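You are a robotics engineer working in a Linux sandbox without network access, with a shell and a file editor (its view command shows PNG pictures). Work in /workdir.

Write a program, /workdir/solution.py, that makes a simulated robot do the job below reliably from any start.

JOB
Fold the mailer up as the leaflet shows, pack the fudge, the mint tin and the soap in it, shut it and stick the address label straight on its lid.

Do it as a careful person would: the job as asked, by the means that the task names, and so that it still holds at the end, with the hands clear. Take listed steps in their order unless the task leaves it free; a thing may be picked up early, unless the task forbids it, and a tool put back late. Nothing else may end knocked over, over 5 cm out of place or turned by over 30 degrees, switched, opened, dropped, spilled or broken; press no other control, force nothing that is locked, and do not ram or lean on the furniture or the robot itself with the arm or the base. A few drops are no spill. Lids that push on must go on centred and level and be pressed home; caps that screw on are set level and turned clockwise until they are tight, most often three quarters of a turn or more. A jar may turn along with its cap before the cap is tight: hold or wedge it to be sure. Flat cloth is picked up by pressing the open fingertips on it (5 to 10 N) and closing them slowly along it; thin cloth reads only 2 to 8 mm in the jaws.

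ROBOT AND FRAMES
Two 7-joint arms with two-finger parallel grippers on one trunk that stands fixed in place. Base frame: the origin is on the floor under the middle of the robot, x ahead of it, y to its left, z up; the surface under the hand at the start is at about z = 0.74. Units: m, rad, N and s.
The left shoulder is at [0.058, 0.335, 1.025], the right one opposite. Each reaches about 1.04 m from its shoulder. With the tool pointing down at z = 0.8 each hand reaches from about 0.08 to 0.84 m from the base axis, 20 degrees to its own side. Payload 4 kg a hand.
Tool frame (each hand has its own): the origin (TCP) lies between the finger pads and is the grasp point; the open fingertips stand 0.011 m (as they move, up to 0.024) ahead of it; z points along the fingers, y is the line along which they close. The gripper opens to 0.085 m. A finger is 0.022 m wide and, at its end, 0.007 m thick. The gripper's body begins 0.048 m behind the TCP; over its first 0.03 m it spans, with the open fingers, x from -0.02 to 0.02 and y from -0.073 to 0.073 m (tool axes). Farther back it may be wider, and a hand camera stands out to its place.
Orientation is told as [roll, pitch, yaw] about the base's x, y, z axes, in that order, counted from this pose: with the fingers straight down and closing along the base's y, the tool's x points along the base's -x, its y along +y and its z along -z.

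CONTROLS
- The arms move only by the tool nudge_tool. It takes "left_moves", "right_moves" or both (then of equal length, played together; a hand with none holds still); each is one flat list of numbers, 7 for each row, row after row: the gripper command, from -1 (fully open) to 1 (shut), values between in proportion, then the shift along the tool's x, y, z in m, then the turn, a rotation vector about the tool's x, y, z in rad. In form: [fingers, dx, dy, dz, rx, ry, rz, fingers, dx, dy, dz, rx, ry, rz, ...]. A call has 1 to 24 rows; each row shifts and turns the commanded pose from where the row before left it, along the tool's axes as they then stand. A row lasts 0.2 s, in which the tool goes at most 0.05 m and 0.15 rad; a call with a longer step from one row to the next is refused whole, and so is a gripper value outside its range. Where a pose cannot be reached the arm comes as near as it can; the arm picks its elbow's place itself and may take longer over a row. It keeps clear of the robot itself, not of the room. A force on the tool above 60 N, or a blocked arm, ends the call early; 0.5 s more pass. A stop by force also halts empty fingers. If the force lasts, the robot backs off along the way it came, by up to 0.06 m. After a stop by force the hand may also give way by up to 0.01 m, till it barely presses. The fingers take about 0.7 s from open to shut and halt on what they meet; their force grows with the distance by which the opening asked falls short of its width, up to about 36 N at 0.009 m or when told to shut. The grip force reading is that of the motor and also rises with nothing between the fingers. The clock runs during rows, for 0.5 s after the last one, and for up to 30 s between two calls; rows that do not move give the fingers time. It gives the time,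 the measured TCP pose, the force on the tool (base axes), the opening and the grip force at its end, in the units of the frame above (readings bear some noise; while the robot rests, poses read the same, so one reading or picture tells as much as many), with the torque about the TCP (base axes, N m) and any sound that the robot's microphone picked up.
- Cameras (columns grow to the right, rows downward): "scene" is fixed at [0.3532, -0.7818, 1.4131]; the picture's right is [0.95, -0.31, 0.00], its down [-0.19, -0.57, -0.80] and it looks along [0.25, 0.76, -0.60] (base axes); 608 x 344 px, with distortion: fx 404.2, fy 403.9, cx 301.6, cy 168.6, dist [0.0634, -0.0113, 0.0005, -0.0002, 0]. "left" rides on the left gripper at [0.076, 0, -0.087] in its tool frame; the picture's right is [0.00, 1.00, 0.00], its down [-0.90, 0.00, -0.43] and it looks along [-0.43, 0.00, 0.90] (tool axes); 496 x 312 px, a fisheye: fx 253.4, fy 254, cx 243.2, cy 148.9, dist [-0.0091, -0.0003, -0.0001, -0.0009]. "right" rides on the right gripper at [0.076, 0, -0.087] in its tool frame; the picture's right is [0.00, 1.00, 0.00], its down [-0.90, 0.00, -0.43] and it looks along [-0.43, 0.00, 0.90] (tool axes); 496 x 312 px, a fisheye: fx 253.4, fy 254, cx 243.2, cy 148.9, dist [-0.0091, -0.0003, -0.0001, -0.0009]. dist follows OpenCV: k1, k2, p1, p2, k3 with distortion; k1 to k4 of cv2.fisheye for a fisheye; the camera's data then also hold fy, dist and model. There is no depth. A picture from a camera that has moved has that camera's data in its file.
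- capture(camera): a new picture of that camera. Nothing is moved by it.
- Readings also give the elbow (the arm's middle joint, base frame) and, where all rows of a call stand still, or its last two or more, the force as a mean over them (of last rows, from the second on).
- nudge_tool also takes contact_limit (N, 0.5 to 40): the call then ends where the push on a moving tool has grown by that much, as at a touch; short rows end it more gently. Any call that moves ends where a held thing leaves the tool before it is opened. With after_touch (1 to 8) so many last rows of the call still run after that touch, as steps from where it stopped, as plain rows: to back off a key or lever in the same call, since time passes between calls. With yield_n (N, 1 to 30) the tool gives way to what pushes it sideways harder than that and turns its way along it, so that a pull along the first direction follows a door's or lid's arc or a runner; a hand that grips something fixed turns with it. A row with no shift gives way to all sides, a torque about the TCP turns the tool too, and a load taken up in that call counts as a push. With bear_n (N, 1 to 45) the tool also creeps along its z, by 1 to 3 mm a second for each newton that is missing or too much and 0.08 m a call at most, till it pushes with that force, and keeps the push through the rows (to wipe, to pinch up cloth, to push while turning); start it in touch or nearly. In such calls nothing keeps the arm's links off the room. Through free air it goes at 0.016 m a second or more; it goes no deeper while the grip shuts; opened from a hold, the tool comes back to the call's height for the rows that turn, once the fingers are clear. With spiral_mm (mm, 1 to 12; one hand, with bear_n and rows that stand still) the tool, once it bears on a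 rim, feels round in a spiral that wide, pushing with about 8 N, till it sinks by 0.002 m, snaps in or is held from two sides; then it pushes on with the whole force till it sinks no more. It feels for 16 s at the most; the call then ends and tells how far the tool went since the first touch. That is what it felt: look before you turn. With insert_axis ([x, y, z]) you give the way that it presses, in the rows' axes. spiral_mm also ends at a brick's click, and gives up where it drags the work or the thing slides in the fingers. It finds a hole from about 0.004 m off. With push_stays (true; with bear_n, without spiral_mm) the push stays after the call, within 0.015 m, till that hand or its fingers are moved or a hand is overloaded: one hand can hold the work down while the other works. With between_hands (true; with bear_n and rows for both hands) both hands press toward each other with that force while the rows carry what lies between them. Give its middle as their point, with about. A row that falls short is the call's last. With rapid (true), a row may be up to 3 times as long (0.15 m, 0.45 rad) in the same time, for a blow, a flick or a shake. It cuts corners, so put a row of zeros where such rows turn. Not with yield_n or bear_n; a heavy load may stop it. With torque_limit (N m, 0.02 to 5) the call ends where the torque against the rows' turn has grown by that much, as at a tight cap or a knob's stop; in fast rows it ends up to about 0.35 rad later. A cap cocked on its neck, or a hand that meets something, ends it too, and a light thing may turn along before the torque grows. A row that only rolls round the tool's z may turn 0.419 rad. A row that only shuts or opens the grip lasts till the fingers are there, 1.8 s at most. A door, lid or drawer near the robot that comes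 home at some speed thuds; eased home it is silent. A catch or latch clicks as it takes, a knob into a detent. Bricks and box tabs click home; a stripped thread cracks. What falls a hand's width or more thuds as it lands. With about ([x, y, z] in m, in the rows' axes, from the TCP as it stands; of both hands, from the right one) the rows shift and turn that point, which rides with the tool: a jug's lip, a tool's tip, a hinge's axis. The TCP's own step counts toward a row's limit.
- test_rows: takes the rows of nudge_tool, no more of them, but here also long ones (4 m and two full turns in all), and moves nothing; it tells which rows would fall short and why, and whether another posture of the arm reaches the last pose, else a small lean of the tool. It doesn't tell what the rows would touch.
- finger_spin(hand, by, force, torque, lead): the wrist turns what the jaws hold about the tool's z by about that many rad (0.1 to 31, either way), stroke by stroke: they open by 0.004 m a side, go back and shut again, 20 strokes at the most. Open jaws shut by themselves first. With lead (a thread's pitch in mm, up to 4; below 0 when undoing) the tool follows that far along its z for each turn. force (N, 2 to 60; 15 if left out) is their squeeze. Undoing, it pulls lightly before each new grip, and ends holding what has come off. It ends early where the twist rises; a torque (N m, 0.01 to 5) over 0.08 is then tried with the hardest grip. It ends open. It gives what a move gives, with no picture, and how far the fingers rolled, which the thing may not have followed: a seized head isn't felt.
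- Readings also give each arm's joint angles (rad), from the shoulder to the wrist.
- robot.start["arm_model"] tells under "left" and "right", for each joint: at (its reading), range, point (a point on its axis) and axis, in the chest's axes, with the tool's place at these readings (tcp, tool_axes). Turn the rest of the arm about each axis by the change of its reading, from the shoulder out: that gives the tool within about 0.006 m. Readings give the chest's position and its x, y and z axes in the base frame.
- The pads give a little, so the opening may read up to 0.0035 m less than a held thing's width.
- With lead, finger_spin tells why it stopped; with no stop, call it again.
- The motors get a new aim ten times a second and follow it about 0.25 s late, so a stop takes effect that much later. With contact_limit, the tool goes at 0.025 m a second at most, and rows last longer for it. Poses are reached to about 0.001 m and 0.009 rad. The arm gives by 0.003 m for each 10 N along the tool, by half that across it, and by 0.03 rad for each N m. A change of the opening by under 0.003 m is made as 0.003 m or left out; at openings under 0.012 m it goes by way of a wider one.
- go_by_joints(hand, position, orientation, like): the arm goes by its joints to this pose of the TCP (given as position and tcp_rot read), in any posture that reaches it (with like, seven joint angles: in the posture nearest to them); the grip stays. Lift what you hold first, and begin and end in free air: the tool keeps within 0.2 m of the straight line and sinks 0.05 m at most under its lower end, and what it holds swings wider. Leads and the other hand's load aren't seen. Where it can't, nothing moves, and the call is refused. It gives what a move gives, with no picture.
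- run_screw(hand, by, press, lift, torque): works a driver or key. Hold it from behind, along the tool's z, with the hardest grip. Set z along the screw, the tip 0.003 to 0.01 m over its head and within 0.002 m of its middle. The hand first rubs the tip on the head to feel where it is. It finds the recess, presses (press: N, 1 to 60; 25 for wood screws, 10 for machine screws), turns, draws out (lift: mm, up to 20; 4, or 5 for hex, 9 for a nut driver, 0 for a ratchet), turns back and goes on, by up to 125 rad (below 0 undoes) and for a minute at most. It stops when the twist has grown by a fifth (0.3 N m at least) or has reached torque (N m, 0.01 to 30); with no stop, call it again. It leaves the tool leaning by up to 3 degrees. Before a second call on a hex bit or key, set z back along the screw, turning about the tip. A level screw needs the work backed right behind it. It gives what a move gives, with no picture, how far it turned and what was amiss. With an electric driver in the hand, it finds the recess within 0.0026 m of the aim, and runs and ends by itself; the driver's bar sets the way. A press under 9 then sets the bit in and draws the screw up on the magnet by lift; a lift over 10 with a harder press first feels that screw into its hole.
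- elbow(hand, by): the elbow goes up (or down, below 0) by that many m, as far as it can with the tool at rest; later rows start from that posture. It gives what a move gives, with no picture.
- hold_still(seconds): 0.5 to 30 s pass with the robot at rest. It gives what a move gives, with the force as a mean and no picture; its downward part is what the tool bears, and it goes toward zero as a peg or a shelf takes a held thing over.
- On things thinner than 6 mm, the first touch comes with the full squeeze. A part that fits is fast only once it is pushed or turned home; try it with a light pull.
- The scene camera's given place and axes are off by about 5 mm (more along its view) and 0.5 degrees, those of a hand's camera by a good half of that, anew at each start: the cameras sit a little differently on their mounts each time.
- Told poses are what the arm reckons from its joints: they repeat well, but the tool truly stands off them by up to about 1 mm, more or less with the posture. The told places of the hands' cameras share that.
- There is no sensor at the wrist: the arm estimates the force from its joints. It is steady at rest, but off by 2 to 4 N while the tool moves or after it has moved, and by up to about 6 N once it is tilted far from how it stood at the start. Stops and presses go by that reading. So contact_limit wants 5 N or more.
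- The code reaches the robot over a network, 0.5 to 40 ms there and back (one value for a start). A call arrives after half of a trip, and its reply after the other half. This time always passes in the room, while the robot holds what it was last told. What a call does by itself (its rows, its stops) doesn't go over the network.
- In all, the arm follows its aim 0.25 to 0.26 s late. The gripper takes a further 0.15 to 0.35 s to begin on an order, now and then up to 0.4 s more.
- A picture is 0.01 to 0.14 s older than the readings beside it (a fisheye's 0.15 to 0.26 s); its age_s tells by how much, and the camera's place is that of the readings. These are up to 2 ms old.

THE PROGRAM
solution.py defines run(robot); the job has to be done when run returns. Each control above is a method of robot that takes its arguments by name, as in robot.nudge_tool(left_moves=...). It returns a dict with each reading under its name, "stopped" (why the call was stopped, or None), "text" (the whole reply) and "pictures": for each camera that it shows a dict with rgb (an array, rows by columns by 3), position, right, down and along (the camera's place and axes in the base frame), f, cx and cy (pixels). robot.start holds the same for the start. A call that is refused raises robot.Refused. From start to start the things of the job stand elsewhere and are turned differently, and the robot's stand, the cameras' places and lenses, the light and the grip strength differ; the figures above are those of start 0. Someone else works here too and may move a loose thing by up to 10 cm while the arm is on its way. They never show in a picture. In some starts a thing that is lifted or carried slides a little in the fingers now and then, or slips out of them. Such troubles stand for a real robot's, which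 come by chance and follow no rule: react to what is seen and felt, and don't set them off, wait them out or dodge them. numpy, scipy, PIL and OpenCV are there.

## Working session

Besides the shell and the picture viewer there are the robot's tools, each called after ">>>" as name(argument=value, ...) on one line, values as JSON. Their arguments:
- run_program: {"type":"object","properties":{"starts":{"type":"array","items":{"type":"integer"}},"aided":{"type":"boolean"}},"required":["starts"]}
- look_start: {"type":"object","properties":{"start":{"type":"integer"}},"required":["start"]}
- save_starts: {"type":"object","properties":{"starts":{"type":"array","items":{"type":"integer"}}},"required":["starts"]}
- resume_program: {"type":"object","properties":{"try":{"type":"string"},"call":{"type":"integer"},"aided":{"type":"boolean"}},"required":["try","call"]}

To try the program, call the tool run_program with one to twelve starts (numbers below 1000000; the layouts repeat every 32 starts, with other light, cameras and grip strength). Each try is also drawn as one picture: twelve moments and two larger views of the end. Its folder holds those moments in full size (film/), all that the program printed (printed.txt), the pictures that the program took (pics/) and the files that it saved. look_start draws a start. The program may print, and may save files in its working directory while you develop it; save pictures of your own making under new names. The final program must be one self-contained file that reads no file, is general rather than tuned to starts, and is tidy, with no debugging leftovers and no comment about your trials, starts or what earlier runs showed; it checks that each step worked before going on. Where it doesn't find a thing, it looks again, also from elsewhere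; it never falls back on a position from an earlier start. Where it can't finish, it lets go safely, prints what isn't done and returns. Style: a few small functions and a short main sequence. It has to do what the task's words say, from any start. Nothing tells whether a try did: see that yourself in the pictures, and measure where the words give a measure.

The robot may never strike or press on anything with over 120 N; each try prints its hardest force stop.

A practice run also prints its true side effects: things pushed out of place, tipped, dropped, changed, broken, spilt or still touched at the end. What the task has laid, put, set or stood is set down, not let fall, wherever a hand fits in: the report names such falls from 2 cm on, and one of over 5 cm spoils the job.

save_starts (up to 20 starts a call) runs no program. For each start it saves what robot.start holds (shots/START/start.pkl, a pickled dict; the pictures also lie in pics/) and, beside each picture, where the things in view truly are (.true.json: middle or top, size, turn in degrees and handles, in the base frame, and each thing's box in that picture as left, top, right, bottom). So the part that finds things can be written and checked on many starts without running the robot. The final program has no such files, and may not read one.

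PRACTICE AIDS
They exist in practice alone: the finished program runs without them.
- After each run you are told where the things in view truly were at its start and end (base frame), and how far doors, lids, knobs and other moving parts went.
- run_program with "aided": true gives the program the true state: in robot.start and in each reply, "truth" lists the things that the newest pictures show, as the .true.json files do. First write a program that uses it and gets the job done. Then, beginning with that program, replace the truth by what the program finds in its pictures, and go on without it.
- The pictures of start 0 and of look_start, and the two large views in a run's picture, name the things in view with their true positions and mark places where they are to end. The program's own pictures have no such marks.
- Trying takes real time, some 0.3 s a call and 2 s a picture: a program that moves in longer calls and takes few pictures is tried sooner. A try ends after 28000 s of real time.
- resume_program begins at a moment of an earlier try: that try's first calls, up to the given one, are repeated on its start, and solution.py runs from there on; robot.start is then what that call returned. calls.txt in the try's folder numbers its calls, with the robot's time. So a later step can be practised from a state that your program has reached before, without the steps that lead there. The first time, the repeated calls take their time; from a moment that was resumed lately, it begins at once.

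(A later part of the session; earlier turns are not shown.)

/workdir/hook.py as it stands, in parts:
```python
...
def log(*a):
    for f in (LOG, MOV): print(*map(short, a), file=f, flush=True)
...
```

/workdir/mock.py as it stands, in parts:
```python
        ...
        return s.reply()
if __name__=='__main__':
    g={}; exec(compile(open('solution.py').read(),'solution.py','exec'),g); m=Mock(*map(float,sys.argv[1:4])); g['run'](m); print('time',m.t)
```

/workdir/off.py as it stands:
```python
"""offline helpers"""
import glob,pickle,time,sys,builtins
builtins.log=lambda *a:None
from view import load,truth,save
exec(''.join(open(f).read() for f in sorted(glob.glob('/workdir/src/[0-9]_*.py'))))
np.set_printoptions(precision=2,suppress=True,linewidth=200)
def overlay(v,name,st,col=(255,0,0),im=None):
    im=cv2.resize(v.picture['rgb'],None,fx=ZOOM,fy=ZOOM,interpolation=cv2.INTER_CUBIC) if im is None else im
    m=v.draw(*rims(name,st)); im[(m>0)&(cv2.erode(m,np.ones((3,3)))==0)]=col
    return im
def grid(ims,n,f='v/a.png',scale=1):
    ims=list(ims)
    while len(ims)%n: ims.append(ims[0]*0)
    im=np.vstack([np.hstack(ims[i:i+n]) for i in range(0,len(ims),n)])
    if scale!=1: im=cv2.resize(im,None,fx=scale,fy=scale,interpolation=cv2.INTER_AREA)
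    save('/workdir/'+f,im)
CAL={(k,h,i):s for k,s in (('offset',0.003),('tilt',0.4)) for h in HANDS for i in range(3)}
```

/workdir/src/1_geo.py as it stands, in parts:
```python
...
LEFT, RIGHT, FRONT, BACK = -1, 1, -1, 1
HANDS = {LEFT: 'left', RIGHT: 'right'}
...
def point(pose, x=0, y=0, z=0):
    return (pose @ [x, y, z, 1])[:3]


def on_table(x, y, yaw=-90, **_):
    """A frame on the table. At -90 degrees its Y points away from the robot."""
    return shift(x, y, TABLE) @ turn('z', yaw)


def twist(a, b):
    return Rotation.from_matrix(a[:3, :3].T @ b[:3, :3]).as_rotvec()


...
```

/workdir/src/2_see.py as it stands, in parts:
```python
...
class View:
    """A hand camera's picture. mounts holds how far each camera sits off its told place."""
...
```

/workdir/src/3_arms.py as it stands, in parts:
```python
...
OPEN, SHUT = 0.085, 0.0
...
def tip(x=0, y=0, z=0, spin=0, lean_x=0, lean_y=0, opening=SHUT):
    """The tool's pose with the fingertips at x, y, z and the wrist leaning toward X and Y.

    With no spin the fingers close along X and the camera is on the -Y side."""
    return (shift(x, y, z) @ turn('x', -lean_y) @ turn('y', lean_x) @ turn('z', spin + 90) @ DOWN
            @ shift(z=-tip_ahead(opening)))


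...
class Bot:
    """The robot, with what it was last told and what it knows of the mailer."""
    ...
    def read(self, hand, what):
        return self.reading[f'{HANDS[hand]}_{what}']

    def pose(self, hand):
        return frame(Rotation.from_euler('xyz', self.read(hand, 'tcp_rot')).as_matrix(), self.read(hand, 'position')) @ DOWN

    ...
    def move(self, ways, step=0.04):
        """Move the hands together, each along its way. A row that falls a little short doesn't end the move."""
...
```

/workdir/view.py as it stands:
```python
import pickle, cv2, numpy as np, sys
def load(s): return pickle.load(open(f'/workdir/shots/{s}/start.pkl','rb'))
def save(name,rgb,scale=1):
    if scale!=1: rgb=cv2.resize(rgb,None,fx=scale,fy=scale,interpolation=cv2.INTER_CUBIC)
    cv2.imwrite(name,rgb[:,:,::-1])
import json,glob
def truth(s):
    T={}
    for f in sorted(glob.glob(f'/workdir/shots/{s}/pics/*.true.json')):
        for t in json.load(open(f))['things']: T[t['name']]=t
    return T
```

>>> run_program(starts=[6,29,27], aided=true)

```text
start 6: the program ran to its end; ended at 214 s after 158 calls; force stops 0; side effects: none; picture: runs/053_start6/film.png
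truly, at the start (base frame, m): mailer middle [0.63, -0.032, 0.741], turned 74.0 degrees; fudge middle [0.741, 0.407, 0.748], turned 30.0 degrees; mailer inside top [0.626, -0.031, 0.743], turned 74.0 degrees; mint tin middle [0.517, 0.197, 0.748], turned 143.0 degrees; soap middle [0.609, 0.333, 0.748], turned 50.0 degrees; address label middle [0.577, -0.465, 0.816], turned -62.0 degrees; mailer right lid wing middle [0.483, 0.128, 0.741], turned to 0.0 degrees (shut 90.0, open 0.0); mailer left lid wing middle [0.42, -0.088, 0.741], turned to 0.0 degrees (shut 90.0, open 0.0); mailer left back ear middle [0.507, -0.123, 0.741], turned to 0.0 degrees (shut 90.0, open 0.0); mailer tuck flap middle [0.367, 0.045, 0.741], turned to -0.0 degrees (shut 90.0, open 0.0); mailer lid middle [0.452, 0.02, 0.741], turned to -0.0 degrees (shut 90.0, open 0.0); mailer right back ear middle [0.576, 0.11, 0.741], turned to 0.0 degrees (shut 90.0, open 0.0); mailer left wall top middle [0.582, -0.196, 0.741], turned to 0.0 degrees (shut 90.0, open 0.0); mailer left inner wall middle [0.571, -0.232, 0.741], turned to 0.0 degrees (shut 90.0, open 0.0); mailer left outer wall middle [0.592, -0.16, 0.741], turned to -0.0 degrees (shut 90.0, open 0.0); mailer back wall middle [0.54, -0.006, 0.741], turned to -0.0 degrees (shut 90.0, open 0.0)
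truly, at the end (base frame, m): mailer middle [0.494, 0.027, 0.742], turned -85.0 degrees; fudge middle [0.741, 0.407, 0.748], turned 30.0 degrees; mailer inside top [0.498, 0.028, 0.743], turned -85.0 degrees; mint tin middle [0.488, 0.423, 0.748], turned 143.0 degrees; soap middle [0.622, 0.386, 0.748], turned 50.0 degrees; address label middle [0.577, -0.465, 0.816], turned -62.0 degrees; mailer left inner wall middle [0.475, 0.235, 0.742], turned to 0.1 degrees (shut 90.0, open 0.0); mailer right inner wall middle [0.513, -0.18, 0.742], turned to 0.0 degrees (shut 90.0, open 0.0); mailer left wall top middle [0.478, 0.198, 0.742], turned to 0.1 degrees (shut 90.0, open 0.0); mailer right wall top middle [0.509, -0.143, 0.742], turned to 0.1 degrees (shut 90.0, open 0.0); mailer left outer wall middle [0.482, 0.16, 0.742], turned to 0.0 degrees (shut 90.0, open 0.0); mailer right outer wall middle [0.506, -0.105, 0.742], turned to -0.0 degrees (shut 90.0, open 0.0); mailer right front ear middle [0.413, -0.102, 0.742], turned to 0.0 degrees (shut 90.0, open 0.0); mailer left back ear middle [0.575, 0.157, 0.742], turned to 0.0 degrees (shut 90.0, open 0.0); mailer left front ear middle [0.391, 0.14, 0.742], turned to 0.0 degrees (shut 90.0, open 0.0); mailer right back ear middle [0.596, -0.085, 0.742], turned to 0.2 degrees (shut 90.0, open 0.0)
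truly, parts that move: mailer right lid wing turns from 90 (shut) to 0 (open) degrees: 0 at the start, 0 to 0.1 on the way, 0.1 at the end; mailer left lid wing turns from 90 (shut) to 0 (open) degrees: 0 at the start, 0 to 0.1 on the way, 0.1 at the end; mailer left back ear turns from 90 (shut) to 0 (open) degrees: 0 at the start, 0 to 0.1 on the way, 0 at the end; mailer tuck flap turns from 90 (shut) to 0 (open) degrees: -0 at the start, -0 to -0 on the way, 0 at the end; mailer lid turns from 90 (shut) to 0 (open) degrees: -0 at the start, -0 to -0 on the way, 0 at the end; mailer right back ear turns from 90 (shut) to 0 (open) degrees: 0 at the start, 0 to 0.2 on the way, 0.2 at the end; mailer left wall top turns from 90 (shut) to 0 (open) degrees: 0 at the start, 0 to 0.3 on the way, 0.1 at the end; mailer left inner wall turns from 90 (shut) to 0 (open) degrees: 0 at the start, 0 to 0.1 on the way, 0.1 at the end

start 29: the program ran to its end; ended at 56 s after 35 calls; force stops 0; side effects: post soap is still touched; picture: runs/053_start29/film.png
truly, at the start (base frame, m): mailer middle [0.521, 0.125, 0.741], turned -160.0 degrees; fudge middle [0.665, 0.348, 0.748], turned -90.0 degrees; mailer inside top [0.523, 0.121, 0.743], turned -160.0 degrees; mint tin middle [0.502, 0.395, 0.748], turned 24.0 degrees; soap middle [0.618, 0.467, 0.748], turned 88.0 degrees; address label middle [0.53, -0.286, 0.816], turned -53.0 degrees; mailer right back ear middle [0.438, -0.003, 0.741], turned to 0.0 degrees (shut 90.0, open 0.0); mailer right lid wing middle [0.478, -0.088, 0.741], turned to 0.0 degrees (shut 90.0, open 0.0); mailer back wall middle [0.553, 0.037, 0.741], turned to -0.0 degrees (shut 90.0, open 0.0); mailer lid middle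 [0.584, -0.049, 0.741], turned to -0.0 degrees (shut 90.0, open 0.0); mailer right outer wall middle [0.396, 0.08, 0.741], turned to -0.0 degrees (shut 90.0, open 0.0); mailer right wall top middle [0.36, 0.067, 0.741], turned to -0.0 degrees (shut 90.0, open 0.0); mailer right inner wall middle [0.325, 0.054, 0.741], turned to -0.0 degrees (shut 90.0, open 0.0); mailer tuck flap middle [0.614, -0.132, 0.741], turned to -0.0 degrees (shut 90.0, open 0.0); label feeder middle [0.557, -0.267, 0.777], turned -53.0 degrees; mailer right front ear middle [0.376, 0.17, 0.741], turned to -0.0 degrees (shut 90.0, open 0.0)
truly, at the end (base frame, m): mailer middle [0.521, 0.125, 0.741], turned -160.0 degrees; fudge middle [0.665, 0.348, 0.748], turned -90.0 degrees; mailer inside top [0.523, 0.121, 0.743], turned -160.0 degrees; mint tin middle [0.502, 0.395, 0.748], turned 24.0 degrees; soap middle [0.617, 0.467, 0.767], turned 88.0 degrees; address label middle [0.53, -0.286, 0.816], turned -53.0 degrees; mailer left front ear middle [0.604, 0.253, 0.741], turned to -0.0 degrees (shut 90.0, open 0.0); mailer front wall middle [0.489, 0.213, 0.741], turned to 0.0 degrees (shut 90.0, open 0.0); mailer left inner wall middle [0.717, 0.196, 0.741], turned to 0.0 degrees (shut 90.0, open 0.0); mailer left wall top middle [0.682, 0.183, 0.741], turned to 0.0 degrees (shut 90.0, open 0.0); mailer left outer wall middle [0.646, 0.17, 0.741], turned to -0.0 degrees (shut 90.0, open 0.0); mailer right front ear middle [0.376, 0.17, 0.741], turned to -0.0 degrees (shut 90.0, open 0.0); mailer left back ear middle [0.667, 0.08, 0.741], turned to 0.0 degrees (shut 90.0, open 0.0); mailer back wall middle [0.553, 0.037, 0.741], turned to -0.0 degrees (shut 90.0, open 0.0)
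truly, parts that move: mailer right back ear turns from 90 (shut) to 0 (open) degrees: 0 at the start, 0 to 0 on the way, 0 at the end; mailer right lid wing turns from 90 (shut) to 0 (open) degrees: 0 at the start, 0 to 0 on the way, 0 at the end; mailer back wall turns from 90 (shut) to 0 (open) degrees: -0 at the start, -0 to -0 on the way, -0 at the end; mailer lid turns from 90 (shut) to 0 (open) degrees: -0 at the start, -0 to -0 on the way, -0 at the end; mailer right outer wall turns from 90 (shut) to 0 (open) degrees: -0 at the start, -0 to -0 on the way, -0 at the end; mailer right wall top turns from 90 (shut) to 0 (open) degrees: -0 at the start, -0 to -0 on the way, -0 at the end; mailer right inner wall turns from 90 (shut) to 0 (open) degrees: -0 at the start, -0 to -0 on the way, -0 at the end; mailer tuck flap turns from 90 (shut) to 0 (open) degrees: -0 at the start, -0 to -0 on the way, -0 at the end

start 27: the program ran to its end; ended at 61 s after 35 calls; force stops 0; side effects: post mints is still touched; picture: runs/053_start27/film.png
truly, at the start (base frame, m): mailer middle [0.471, 0.101, 0.741], turned -88.0 degrees; fudge middle [0.661, 0.299, 0.748], turned -17.0 degrees; mailer inside top [0.475, 0.101, 0.743], turned -88.0 degrees; mint tin middle [0.513, 0.459, 0.748], turned -68.0 degrees; soap middle [0.376, 0.459, 0.748], turned -82.0 degrees; address label middle [0.487, -0.3, 0.816], turned -119.0 degrees; mailer right front ear middle [0.383, -0.024, 0.741], turned to -0.0 degrees (shut 90.0, open 0.0); mailer right outer wall middle [0.475, -0.032, 0.741], turned to -0.0 degrees (shut 90.0, open 0.0); mailer right wall top middle [0.477, -0.07, 0.741], turned to 0.0 degrees (shut 90.0, open 0.0); mailer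 left inner wall middle [0.464, 0.309, 0.741], turned to 0.0 degrees (shut 90.0, open 0.0); mailer right inner wall middle [0.478, -0.107, 0.741], turned to 0.0 degrees (shut 90.0, open 0.0); mailer front wall middle [0.378, 0.097, 0.741], turned to 0.0 degrees (shut 90.0, open 0.0); mailer left wall top middle [0.465, 0.271, 0.741], turned to 0.0 degrees (shut 90.0, open 0.0); mailer right back ear middle [0.567, -0.018, 0.741], turned to 0.0 degrees (shut 90.0, open 0.0); mailer left outer wall middle [0.466, 0.233, 0.741], turned to -0.0 degrees (shut 90.0, open 0.0); mailer left back ear middle [0.559, 0.225, 0.741], turned to 0.0 degrees (shut 90.0, open 0.0)
truly, at the end (base frame, m): mailer middle [0.471, 0.101, 0.741], turned -88.0 degrees; fudge middle [0.661, 0.299, 0.748], turned -17.0 degrees; mailer inside top [0.475, 0.101, 0.743], turned -88.0 degrees; mint tin middle [0.513, 0.46, 0.767], turned -67.0 degrees; soap middle [0.376, 0.459, 0.748], turned -82.0 degrees; address label middle [0.487, -0.3, 0.816], turned -119.0 degrees; mailer left inner wall middle [0.464, 0.309, 0.741], turned to 0.0 degrees (shut 90.0, open 0.0); mailer left wall top middle [0.465, 0.271, 0.741], turned to 0.0 degrees (shut 90.0, open 0.0); mailer left outer wall middle [0.466, 0.233, 0.741], turned to -0.0 degrees (shut 90.0, open 0.0); mailer left back ear middle [0.559, 0.225, 0.741], turned to 0.0 degrees (shut 90.0, open 0.0); mailer left front ear middle [0.375, 0.219, 0.741], turned to -0.0 degrees (shut 90.0, open 0.0); mailer left lid wing middle [0.653, 0.219, 0.741], turned to 0.0 degrees (shut 90.0, open 0.0); mailer back wall middle [0.564, 0.104, 0.741], turned to -0.0 degrees (shut 90.0, open 0.0); mailer lid middle [0.656, 0.107, 0.741], turned to -0.0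 degrees (shut 90.0, open 0.0); mailer front wall middle [0.378, 0.097, 0.741], turned to 0.0 degrees (shut 90.0, open 0.0); mailer tuck flap middle [0.744, 0.11, 0.741], turned to -0.0 degrees (shut 90.0, open 0.0)
truly, parts that move: mailer right front ear turns from 90 (shut) to 0 (open) degrees: -0 at the start, -0 to -0 on the way, -0 at the end; mailer right outer wall turns from 90 (shut) to 0 (open) degrees: -0 at the start, -0 to -0 on the way, -0 at the end; mailer right wall top turns from 90 (shut) to 0 (open) degrees: 0 at the start, 0 to 0 on the way, 0 at the end; mailer left inner wall turns from 90 (shut) to 0 (open) degrees: 0 at the start, 0 to 0 on the way, 0 at the end; mailer right inner wall turns from 90 (shut) to 0 (open) degrees: 0 at the start, 0 to 0 on the way, 0 at the end; mailer front wall turns from 90 (shut) to 0 (open) degrees: 0 at the start, 0 to 0 on the way, 0 at the end; mailer left wall top turns from 90 (shut) to 0 (open) degrees: 0 at the start, 0 to 0 on the way, 0 at the end; mailer right back ear turns from 90 (shut) to 0 (open) degrees: 0 at the start, 0 to 0 on the way, 0 at the end
```

```bash
cd /workdir && ./lg2
```

```text
#### runs/053_start27
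   calibrate 0.9852 [ 1.6 -1.3 -1.5 -0.4 -1.9 -1.2 -0.   0.4 -0.5 -0.2  0.3 -0.2]
   plan [304.  736.  282.1 368.5 743.5]
== planned call 19 t37
   goods {mint tin:{x:0.5122 y:0.458 yaw:-69.55} soap:{x:0.3748 y:0.4577 yaw:-82.28} fudge:{x:0.6623 y:0.2969 yaw:-16.57}}
Traceback (most recent call last):
  File "solution.py", line 642, in run
    try: _run(robot)
         ~~~~^^^^^^^
  File "solution.py", line 573, in run
    make_room(bot); mark('room')
    ~~~~~~~~~^^^^^
  File "solution.py", line 545, in make_room
    put_aside(bot, name, {other: state for other, state in goods.items() if other != name})
    ~~~~~~~~~^^^^^^^^^^^^^^^^^^^^^^^^^^^^^^^^^^^^^^^^^^^^^^^^^^^^^^^^^^^^^^^^^^^^^^^^^^^^^^
  File "solution.py", line 525, in put_aside
    raise Failed(f'there is no room for the {name}')
<run_path>.Failed: there is no room for the mint tin

== end call 35 t61
real 50.17
#### runs/053_start29
   calibrate 0.9506 [ 0.3  3.1  3.3 -0.9  3.7  0.3 -0.   0.1  0.1 -0.1  0.1  0.3]
   track label 0.83
   plan [360.  736.  589.2  39.2 414.2]
== planned call 19 t37
   goods {mint tin:{x:0.5038 y:0.3959 yaw:-155.9} soap:{x:0.6203 y:0.4666 yaw:-91.64} fudge:{x:0.6675 y:0.3477 yaw:-89.08}}
Traceback (most recent call last):
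  File "solution.py", line 642, in run
    try: _run(robot)
         ~~~~^^^^^^^
  File "solution.py", line 573, in run
    make_room(bot); mark('room')
    ~~~~~~~~~^^^^^
  File "solution.py", line 545, in make_room
    put_aside(bot, name, {other: state for other, state in goods.items() if other != name})
    ~~~~~~~~~^^^^^^^^^^^^^^^^^^^^^^^^^^^^^^^^^^^^^^^^^^^^^^^^^^^^^^^^^^^^^^^^^^^^^^^^^^^^^^
  File "solution.py", line 525, in put_aside
    raise Failed(f'there is no room for the {name}')
<run_path>.Failed: there is no room for the soap

== end call 35 t56
real 45.09
#### runs/053_start6
   calibrate 0.9132 [ 3.8  1.8 -6.  -1.2  1.6 -1.2 -0.1  0.2  0.2 -0.2 -0.2  0. ]
   track label 0.65
   plan [ 408.   640.   626.4 -368.1   30. ]
== planned call 19 t30
   goods {mint tin:{x:0.5165 y:0.1957 yaw:-37.17} soap:{x:0.6137 y:0.333 yaw:-131.7} fudge:{x:0.7445 y:0.4084 yaw:-149.8}}
   track soap 0.51
   goods {mint tin:{x:0.5166 y:0.195 yaw:-37.21} soap:{x:0.6271 y:0.387 yaw:-128} fudge:{x:0.7445 y:0.4079 yaw:-149.8}}
   goods {mint tin:{x:0.4888 y:0.4243 yaw:-37.94} soap:{x:0.6256 y:0.3888 yaw:-136.1} fudge:{x:0.7446 y:0.4084 yaw:-150.1}}
== room call 74 t100
  look 78 t109 (630,-32,73.7) err -0.3,0.4,-0.3
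  look 86 t120 (617,-8,72.1) err -0.6,0.5,0.1
  look 94 t132 (543,-6,48.9) err 0.1,1.7,-0.1
  look 102 t141 (566,-3,51.7) err -0.5,1.0,-0.3
   track mailer 0.84
  look 110 t152 (554,-15,28.0) err 5.9,3.0,2.0
  look 118 t162 (524,-13,4.5) err 0.2,1.1,0.5
  look 126 t173 (496,4,-18.4) err -0.1,0.4,0.6
   track mailer 0.88
  look 134 t182 (523,-11,-16.7) err -0.3,1.2,0.3
   track mailer 0.39
  look 142 t193 (512,9,-48.1) err 0.3,0.4,-0.1
   track mailer 0.24
  look 150 t205 (493,21,-80.3) err -1.1,0.8,-0.3
  look 158 t214 (493,28,-84.9) err -0.7,1.3,0.1
Traceback (most recent call last):
  File "solution.py", line 642, in run
    try: _run(robot)
         ~~~~^^^^^^^
  File "solution.py", line 574, in run
    bot.look(); slide(bot, bot.flat_place); mark('slid')
                ~~~~~^^^^^^^^^^^^^^^^^^^^^
  File "solution.py", line 567, in slide
    raise Failed('the mailer does not slide into place')
<run_path>.Failed: the mailer does not slide into place

== end call 158 t214
real 244.9
```

```bash
cd /workdir && grep -E 'slide:56[02]' runs/053_start6/moves.txt | sed 's/ J[-0-9.,]*//g; s/<run:[0-9]*//' | head -12; cat > sh2.py <<'E'
"""sh2.py run idx... : overlay shots"""
from off import *
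def shots(run):
    S,M=pickle.load(open(sorted(glob.glob(f'/workdir/runs/{run}'))[-1]+'/shots2.pkl','rb'))
    return S,M
def V(p,M): return View(LEFT if p['cam']=='left' else RIGHT,p,M)
if __name__=='__main__':
    ims=[]
    for a in sys.argv[1:]:
        if 'start' in a: S,M=shots(a); continue
        p=[p for p in S if p['call']<=int(a[1:])][-1] if a[0]=='c' else S[int(a)]; v=V(p,M)
        im=overlay(v,'mailer',p['state']) if 'state' in p else cv2.resize(p['rgb'],None,fx=2,fy=2,interpolation=cv2.INTER_CUBIC)
        cv2.putText(im,f"{p['call']}{p['cam'][0]} {p['where']}",(3,26),0,1,(255,0,0),2); ims.append(im)
    grid(ims,min(len(ims),2 if len(ims)<=4 else 3),scale=0.7 if len(ims)<=4 else 0.55)
E
python3 sh2.py 053_start27 0 1 053_start29 1 053_start6 c109 c110 c158
```

```text
79 slide:560 t114 l:e-0,-3,2 F-0,-1,1 w0 g31 r:e2,-0,1 F-2,3,-0 w0 g35
87 slide:560 t123 l:e-1,-3,2 F-1,1,-0 w0 g30 r:e1,-0,1 F-1,1,2 w0 g35
95 slide:560 t135 l:e0,-3,1 F-1,0,-1 w0 g31 r:e1,0,-0 F-0,2,-0 w0 g34
103 slide:560 t144 l:e-0,-2,1 F0,0,-0 w0 g31 r:e1,-0,-1 F-1,1,1 w0 g35
111 slide:560 t155 l:e-0,-2,1 F-0,-1,-1 w0 g31 r:e1,-0,-1 F-0,-1,1 w0 g35
119 slide:560 t165 l:e-1,-2,1 F-2,1,0 w0 g31 r:e2,-1,-1 F-1,1,1 w0 g34
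127 slide:560 t176 l:e-1,-2,1 F-1,1,0 w0 g31 r:e1,-1,-1 F-0,2,0 w0 g35
135 slide:560 t184 l:e-0,-2,1 F-0,-1,1 w0 g31 r:e2,-0,-2 F-1,1,2 w0 g35
143 slide:560 t197 l:e0,-2,0 F-1,-0,-1 w0 g32 r:e3,-1,-1 F-0,1,-1 w0 g34
151 slide:560 t208 l:e1,-2,0 F-0,0,0 w0 g31 r:e2,-0,-3 F0,2,0 w0 g34
```

View /workdir/v/a.png

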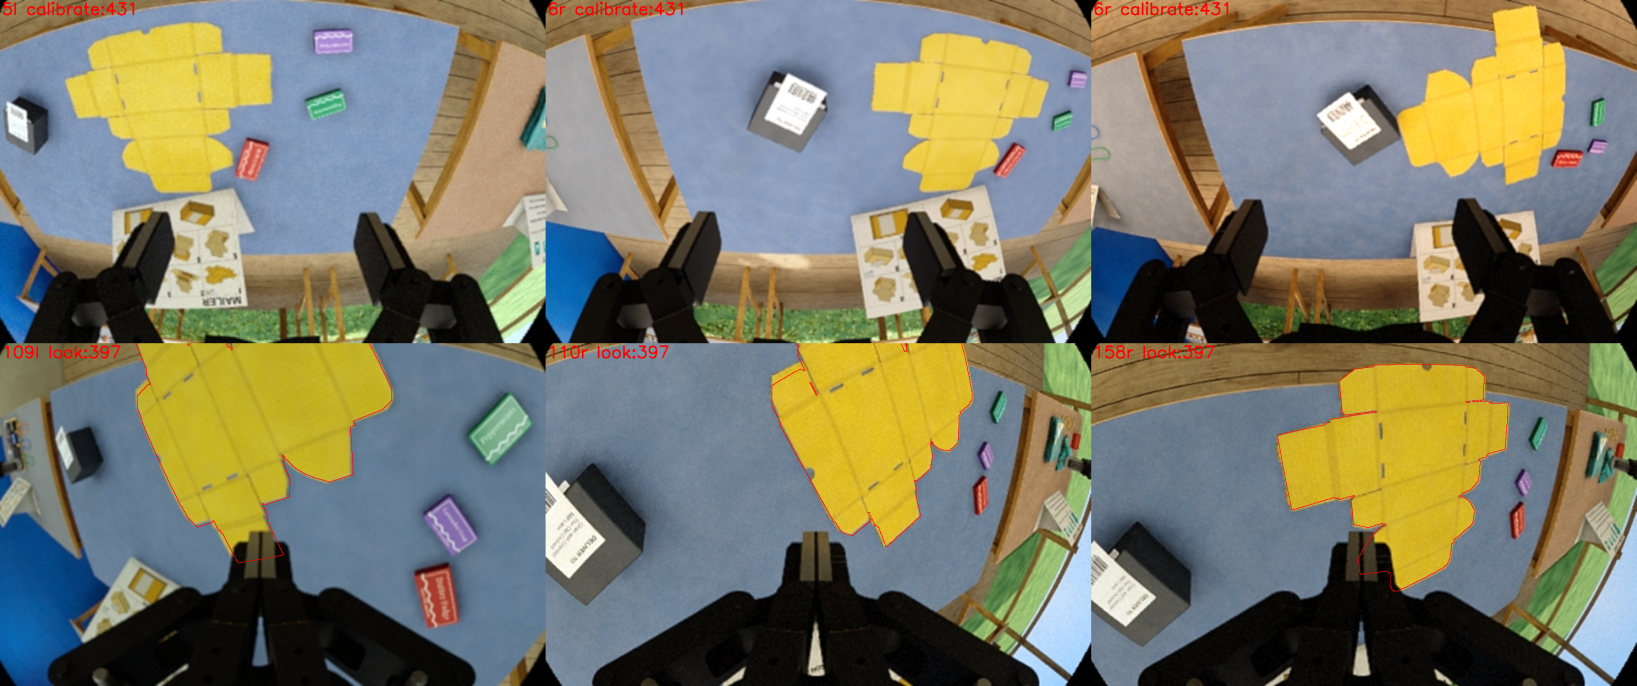

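```bash
cd /workdir && grep -oE '^[0-9]+ [a-z_]+| r:e[-0-9,]+' runs/053_start6/moves.txt | tr '\n' ' ' | sed -E 's/([0-9]+ [a-z_]+ )+([0-9]+ [a-z_]+)  r:e/\2 /g; s/  r:e/ /g; s/slide/s/g' | cut -c1-1500; echo; sed -n 1,3p runs/053_start6/moves.txt; sed -n 79,80p runs/053_start6/calls.txt | cut -c1-400
```

```text
2 unwind -76,-110,124 3 calibrate -0,1,0 7 calibrate 1,-0,0 11 calibrate 0,0,1 15 calibrate 0,-0,1 19 calibrate -1,1,-0 75 look -0,1,2 79 s 2,-0,1 80 s 1,-0,2 81 s 1,-1,2 82 s -0,-0,-0 83 look 0,1,1 87 s 1,-0,1 88 s 2,-1,2 89 s 2,-2,2 90 s 0,-0,-1 91 look 0,-0,1 95 s 1,0,-0 96 s 1,-1,2 97 s 1,-0,2 98 s 1,-0,0 99 look 1,1,1 103 s 1,-0,-1 104 s 1,-0,1 105 s 4,-2,2 106 s 1,-1,-1 107 look 1,1,1 111 s 1,-0,-1 112 s 2,-1,2 113 s 4,-2,2 114 s 1,-1,-1 115 look 1,1,-1 119 s 2,-1,-1 120 s 2,-2,2 121 s 4,-2,1 122 s 1,-1,-2 123 look 1,0,-1 127 s 1,-1,-1 128 s 1,-1,2 129 s 1,1,2 130 s 1,-0,-2 131 look 1,-0,-1 135 s 2,-0,-2 136 s 2,-1,2 137 s 5,-2,2 138 s 0,-1,-2 139 look 2,0,-1 143 s 3,-1,-1 144 s 2,-2,1 145 s 4,-2,2 146 s 2,-2,-2 147 look 1,-1,-2 151 s 2,-0,-3 152 s 2,-2,2 153 s 5,-2,1 154 s 2,-1,-2 155 look 1,-0,-2 156 look 

1 unwind:382<run:571 t5 l:e-67,146,137 F-1,-2,-0 w85 g0 J-1.4,0.5,-2.3,1.5,0.6,1.8,2.4 | (0.63, -0.032, 74.0, 0)
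2 unwind:382<run:571 t8 r:e-76,-110,124 F1,2,1 w85 g0 J0.1,-0.2,-0.1,1.5,0.0,1.6,2.9
3 calibrate:430<run:572 t9 l:e0,-0,-0 F-0,-1,0 w85 g0 J-1.4,0.5,-2.3,1.5,0.6,1.8,2.4 r:e-0,1,0 F1,0,-2 w85 g0 J0.1,-0.2,-0.1,1.5,0.0,1.6,2.9
79 113.9 s nudge_tool
80 115.0 s nudge_tool
```

```bash
cd /workdir && grep -E '^(7|19|75|83|107|131|155) ' runs/053_start6/moves.txt | grep -oE '^[0-9]+|J[-0-9.,]+' | tr '\n' ' '; cat > x2.py <<'E'
def run(robot):
    bot = Bot(robot)
    def err(t): log(t, *[(point(bot.pose(h)) - point(bot.aim[h])) * 1000 for h in HANDS], *[np.degrees(twist(bot.pose(h), bot.aim[h])) * 10 for h in HANDS], *[bot.read(h, 'ft_force') for h in HANDS])
    W = on_table(0.5, 0)
    P = lambda h, y, s: W @ tip(h * 0.3, y, 0.2, -h * s)
    bot.move({h: [P(h, -0.1, 0)] for h in HANDS}); err('start')
    for k in range(2):
        bot.move({h: [P(h, 0.15, 50)] for h in HANDS}); err('shift+turn')
        bot.move({h: [P(h, 0.15, 0), P(h, -0.1, 0)] for h in HANDS}); err('back')
    bot.move({h: [P(h, -0.1 + 0.00004 * i, 0) for i in range(96)] for h in HANDS}); err('tiny')
    for lx, ly in ((0, 0), (15, -12), (30, 0), (0, -25)):
        Q = lambda h, z: on_table(0.58, -0.03) @ tip(h * 0.12, 0, z, 0, h * lx, ly)
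        bot.move({h: [SHUT, Q(h, 0.05), Q(h, 0.012)] for h in HANDS}); err('free')
        for z in (0, -0.004): bot.move({h: [Q(h, z)] for h in HANDS}, step=0.005); err(f'{lx},{ly} z{z}')
E
./mk2 x2.py
```

```text
7 J-0.6,0.9,-1.4,1.6,0.7,1.2,2.3 J-0.4,0.5,-0.6,1.6,-0.1,1.0,3.1 19 J-1.5,0.5,-2.3,1.5,0.5,1.7,2.5 J-0.0,-0.2,-0.2,1.5,0.0,1.6,3.0 75 J2.5,-0.9,1.9,1.2,0.4,1.3,2.8 J2.4,-1.1,1.5,1.2,0.8,1.6,2.6 83 J2.5,-0.9,1.9,1.2,0.4,1.3,2.8 J2.4,-1.1,1.5,1.2,0.8,1.6,2.6 107 J2.3,-0.9,1.7,1.5,0.5,1.3,2.7 J2.3,-1.2,1.3,1.5,0.8,1.5,2.4 131 J2.1,-0.9,1.5,1.7,0.5,1.3,2.5 J2.2,-1.2,1.2,1.7,0.8,1.5,2.2 155 J2.1,-0.9,1.5,1.7,0.5,1.3,2.6 J2.3,-1.3,1.1,1.7,0.9,1.6,2.1 652 lines
```

>>> run_program(starts=[6])

```text
start 6: the program ran to its end; ended at 51 s after 21 calls; force stops 0; side effects: post box back is still touched; post box right back ear is still touched; post box left side is still touched; picture: runs/054_start6/film.png
truly, at the start (base frame, m): mailer middle [0.63, -0.032, 0.741], turned 74.0 degrees; fudge middle [0.741, 0.407, 0.748], turned 30.0 degrees; mailer inside top [0.626, -0.031, 0.743], turned 74.0 degrees; mint tin middle [0.517, 0.197, 0.748], turned 143.0 degrees; soap middle [0.609, 0.333, 0.748], turned 50.0 degrees; address label middle [0.577, -0.465, 0.816], turned -62.0 degrees; mailer right lid wing middle [0.483, 0.128, 0.741], turned to 0.0 degrees (shut 90.0, open 0.0); mailer left lid wing middle [0.42, -0.088, 0.741], turned to 0.0 degrees (shut 90.0, open 0.0); mailer left back ear middle [0.507, -0.123, 0.741], turned to 0.0 degrees (shut 90.0, open 0.0); mailer tuck flap middle [0.367, 0.045, 0.741], turned to -0.0 degrees (shut 90.0, open 0.0); mailer lid middle [0.452, 0.02, 0.741], turned to -0.0 degrees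 (shut 90.0, open 0.0); mailer right back ear middle [0.576, 0.11, 0.741], turned to 0.0 degrees (shut 90.0, open 0.0); mailer left wall top middle [0.582, -0.196, 0.741], turned to 0.0 degrees (shut 90.0, open 0.0); mailer left inner wall middle [0.571, -0.232, 0.741], turned to 0.0 degrees (shut 90.0, open 0.0); mailer left outer wall middle [0.592, -0.16, 0.741], turned to -0.0 degrees (shut 90.0, open 0.0); mailer back wall middle [0.54, -0.006, 0.741], turned to -0.0 degrees (shut 90.0, open 0.0)
truly, at the end (base frame, m): mailer middle [0.63, -0.032, 0.742], turned 74.0 degrees; fudge middle [0.741, 0.407, 0.748], turned 30.0 degrees; mailer inside top [0.626, -0.031, 0.743], turned 74.0 degrees; mint tin middle [0.517, 0.197, 0.748], turned 143.0 degrees; soap middle [0.609, 0.333, 0.748], turned 50.0 degrees; address label middle [0.577, -0.465, 0.816], turned -62.0 degrees; mailer right back ear middle [0.575, 0.11, 0.741], turned to -0.0 degrees (shut 90.0, open 0.0); mailer left outer wall middle [0.592, -0.16, 0.741], turned to -0.0 degrees (shut 90.0, open 0.0); mailer left wall top middle [0.582, -0.196, 0.741], turned to 0.1 degrees (shut 90.0, open 0.0); mailer left back ear middle [0.507, -0.123, 0.742], turned to 0.0 degrees (shut 90.0, open 0.0); mailer left inner wall middle [0.571, -0.232, 0.742], turned to -0.0 degrees (shut 90.0, open 0.0); mailer right lid wing middle [0.483, 0.128, 0.742], turned to 0.0 degrees (shut 90.0, open 0.0); mailer back wall middle [0.54, -0.006, 0.741], turned to -0.0 degrees (shut 90.0, open 0.0); mailer right outer wall middle [0.667, 0.096, 0.742], turned to 0.0 degrees (shut 90.0, open 0.0); mailer right wall top middle [0.677, 0.132, 0.742], turned to -0.0 degrees (shut 90.0, open 0.0); mailer left front ear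 middle [0.684, -0.174, 0.742], turned to 0.0 degrees (shut 90.0, open 0.0)
truly, parts that move: mailer right lid wing turns from 90 (shut) to 0 (open) degrees: 0 at the start, 0 to 0 on the way, 0 at the end; mailer left lid wing turns from 90 (shut) to 0 (open) degrees: 0 at the start, 0 to 0 on the way, 0 at the end; mailer left back ear turns from 90 (shut) to 0 (open) degrees: 0 at the start, 0 to 0 on the way, 0 at the end; mailer tuck flap turns from 90 (shut) to 0 (open) degrees: -0 at the start, -0 to -0 on the way, -0 at the end; mailer lid turns from 90 (shut) to 0 (open) degrees: -0 at the start, -0 to -0 on the way, -0 at the end; mailer right back ear turns from 90 (shut) to 0 (open) degrees: 0 at the start, 0 to 0 on the way, -0 at the end; mailer left wall top turns from 90 (shut) to 0 (open) degrees: 0 at the start, 0 to 0.1 on the way, 0.1 at the end; mailer left inner wall turns from 90 (shut) to 0 (open) degrees: 0 at the start, 0 to 0 on the way, -0 at the end
```

```bash
cd /workdir && ./lg2
```

```text
#### runs/054_start6
start [-0.4  0.9  0.3] [-0.7  0.  -0.1] [-1.1 -0.   0. ] [1.7 1.1 1.1] [0.0, 0.4, 0.6] [0.6, 0.5, -0.6]
shift+turn [ 0.2 -0.3  0.3] [-0.3  0.7  0.2] [ 2.9 -2.3 -1. ] [-1.1 -0.  -0.8] [-0.9, 0.1, 1.0] [1.3, 0.5, -0.3]
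back [-0.4  0.2 -0.3] [0.  0.5 0.1] [-0.  0.  0.] [2.3 1.1 0. ] [-0.6, -0.7, 0.6] [-0.3, -1.8, -0.2]
shift+turn [-0.2 -0.3  0.4] [ 0.2  0.7 -0.9] [-1.1 -1.7 -2.1] [-1.1 -0.  -1.3] [0.1, 0.2, 1.0] [-0.1, -0.9, 1.4]
back [ 0.  -0.3  0.1] [-0.2  0.2 -0.5] [-2.3  0.   0. ] [ 1.1 -0.   1.1] [-0.2, -0.1, 0.5] [0.5, -1.1, 0.9]
tiny [-3.9 -0.3  0.1] [-3.9  0.2 -0.5] [-2.3  0.   0. ] [ 1.1 -0.   1.1] [-0.7, -0.1, 0.0] [0.5, -1.1, 1.0]
free [-4.4  0.6 -0.6] [-4.2  0.1  0.2] [-1.1 -0.  -1.1] [ 1.1 -0.   1.1] [-1.0, -0.3, 0.4] [-0.2, -1.0, -0.9]
0,0 z0 [-3.9  0.5  2.5] [-3.8 -0.2  2.8] [-2.3  1.1 -0. ] [1.1 1.1 1.1] [-2.1, 0.1, 3.9] [-0.4, -1.8, 6.5]
0,0 z-0.004 [-3.9  0.4  6.3] [-3.8 -0.2  6.7] [-2.3  1.1 -0. ] [1.1 1.1 1.1] [-4.1, 1.4, 10.4] [-2.5, -2.2, 12.7]
free [-3.8  0.   0.6] [-3.8  0.2  0.5] [1.8 1.2 0.9] [-0.1  0.6 -1. ] [-0.5, 0.2, -0.2] [-0.1, 0.7, 1.0]
15,-12 z0 [-3.6  0.5  4.8] [-3.4  0.2  5.2] [-1.6  0.   1.1] [-1.3  0.6 -1. ] [-3.4, 2.2, 8.9] [-0.2, 0.1, 9.4]
15,-12 z-0.004 [-3.7  0.4  8.7] [-3.4  0.2  8.9] [-0.1  2.  -0.5] [-1.   0.9  0.2] [-5.0, 2.8, 14.1] [-2.6, -1.1, 16.9]
free [-4.5 -0.   0.5] [-4.1  0.4  0. ] [-0.8 -0.6 -1. ] [ 0.8 -0.6  1. ] [-1.4, -0.1, -0.4] [1.3, 1.7, 1.2]
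30,0 z0 [-3.8  0.1  3.9] [-3.8 -0.1  4.1] [-0.8  0.4 -1.6] [-0.3  0.   0. ] [-2.8, 3.0, 6.6] [-3.7, -0.5, 10.4]
30,0 z-0.004 [-3.5 -0.2  7.3] [-3.9 -0.2  7.6] [-2.   1.4 -2.1] [1.9 1.5 0.9] [-4.7, 4.0, 13.1] [-4.6, -0.4, 16.6]
free [-2.9  0.5  1.7] [-3.5  0.3  1.8] [-0.  1.  0.] [0.5 0.4 1. ] [-1.0, -1.1, -0.2] [0.5, 1.8, 1.6]
0,-25 z0 [-3.8  0.6  7. ] [-3.8  0.2  6.9] [0.5 2.1 1. ] [-0.7  1.   1. ] [-3.8, 0.8, 12.3] [-2.9, -1.8, 13.9]
0,-25 z-0.004 [-3.8  0.7 10.9] [-3.8  0.1 10.7] [0.5 2.7 1. ] [-0.   3.2  0. ] [-6.0, 1.6, 19.0] [-5.7, -2.7, 21.4]
== end call 21 t51
real 40.24
```

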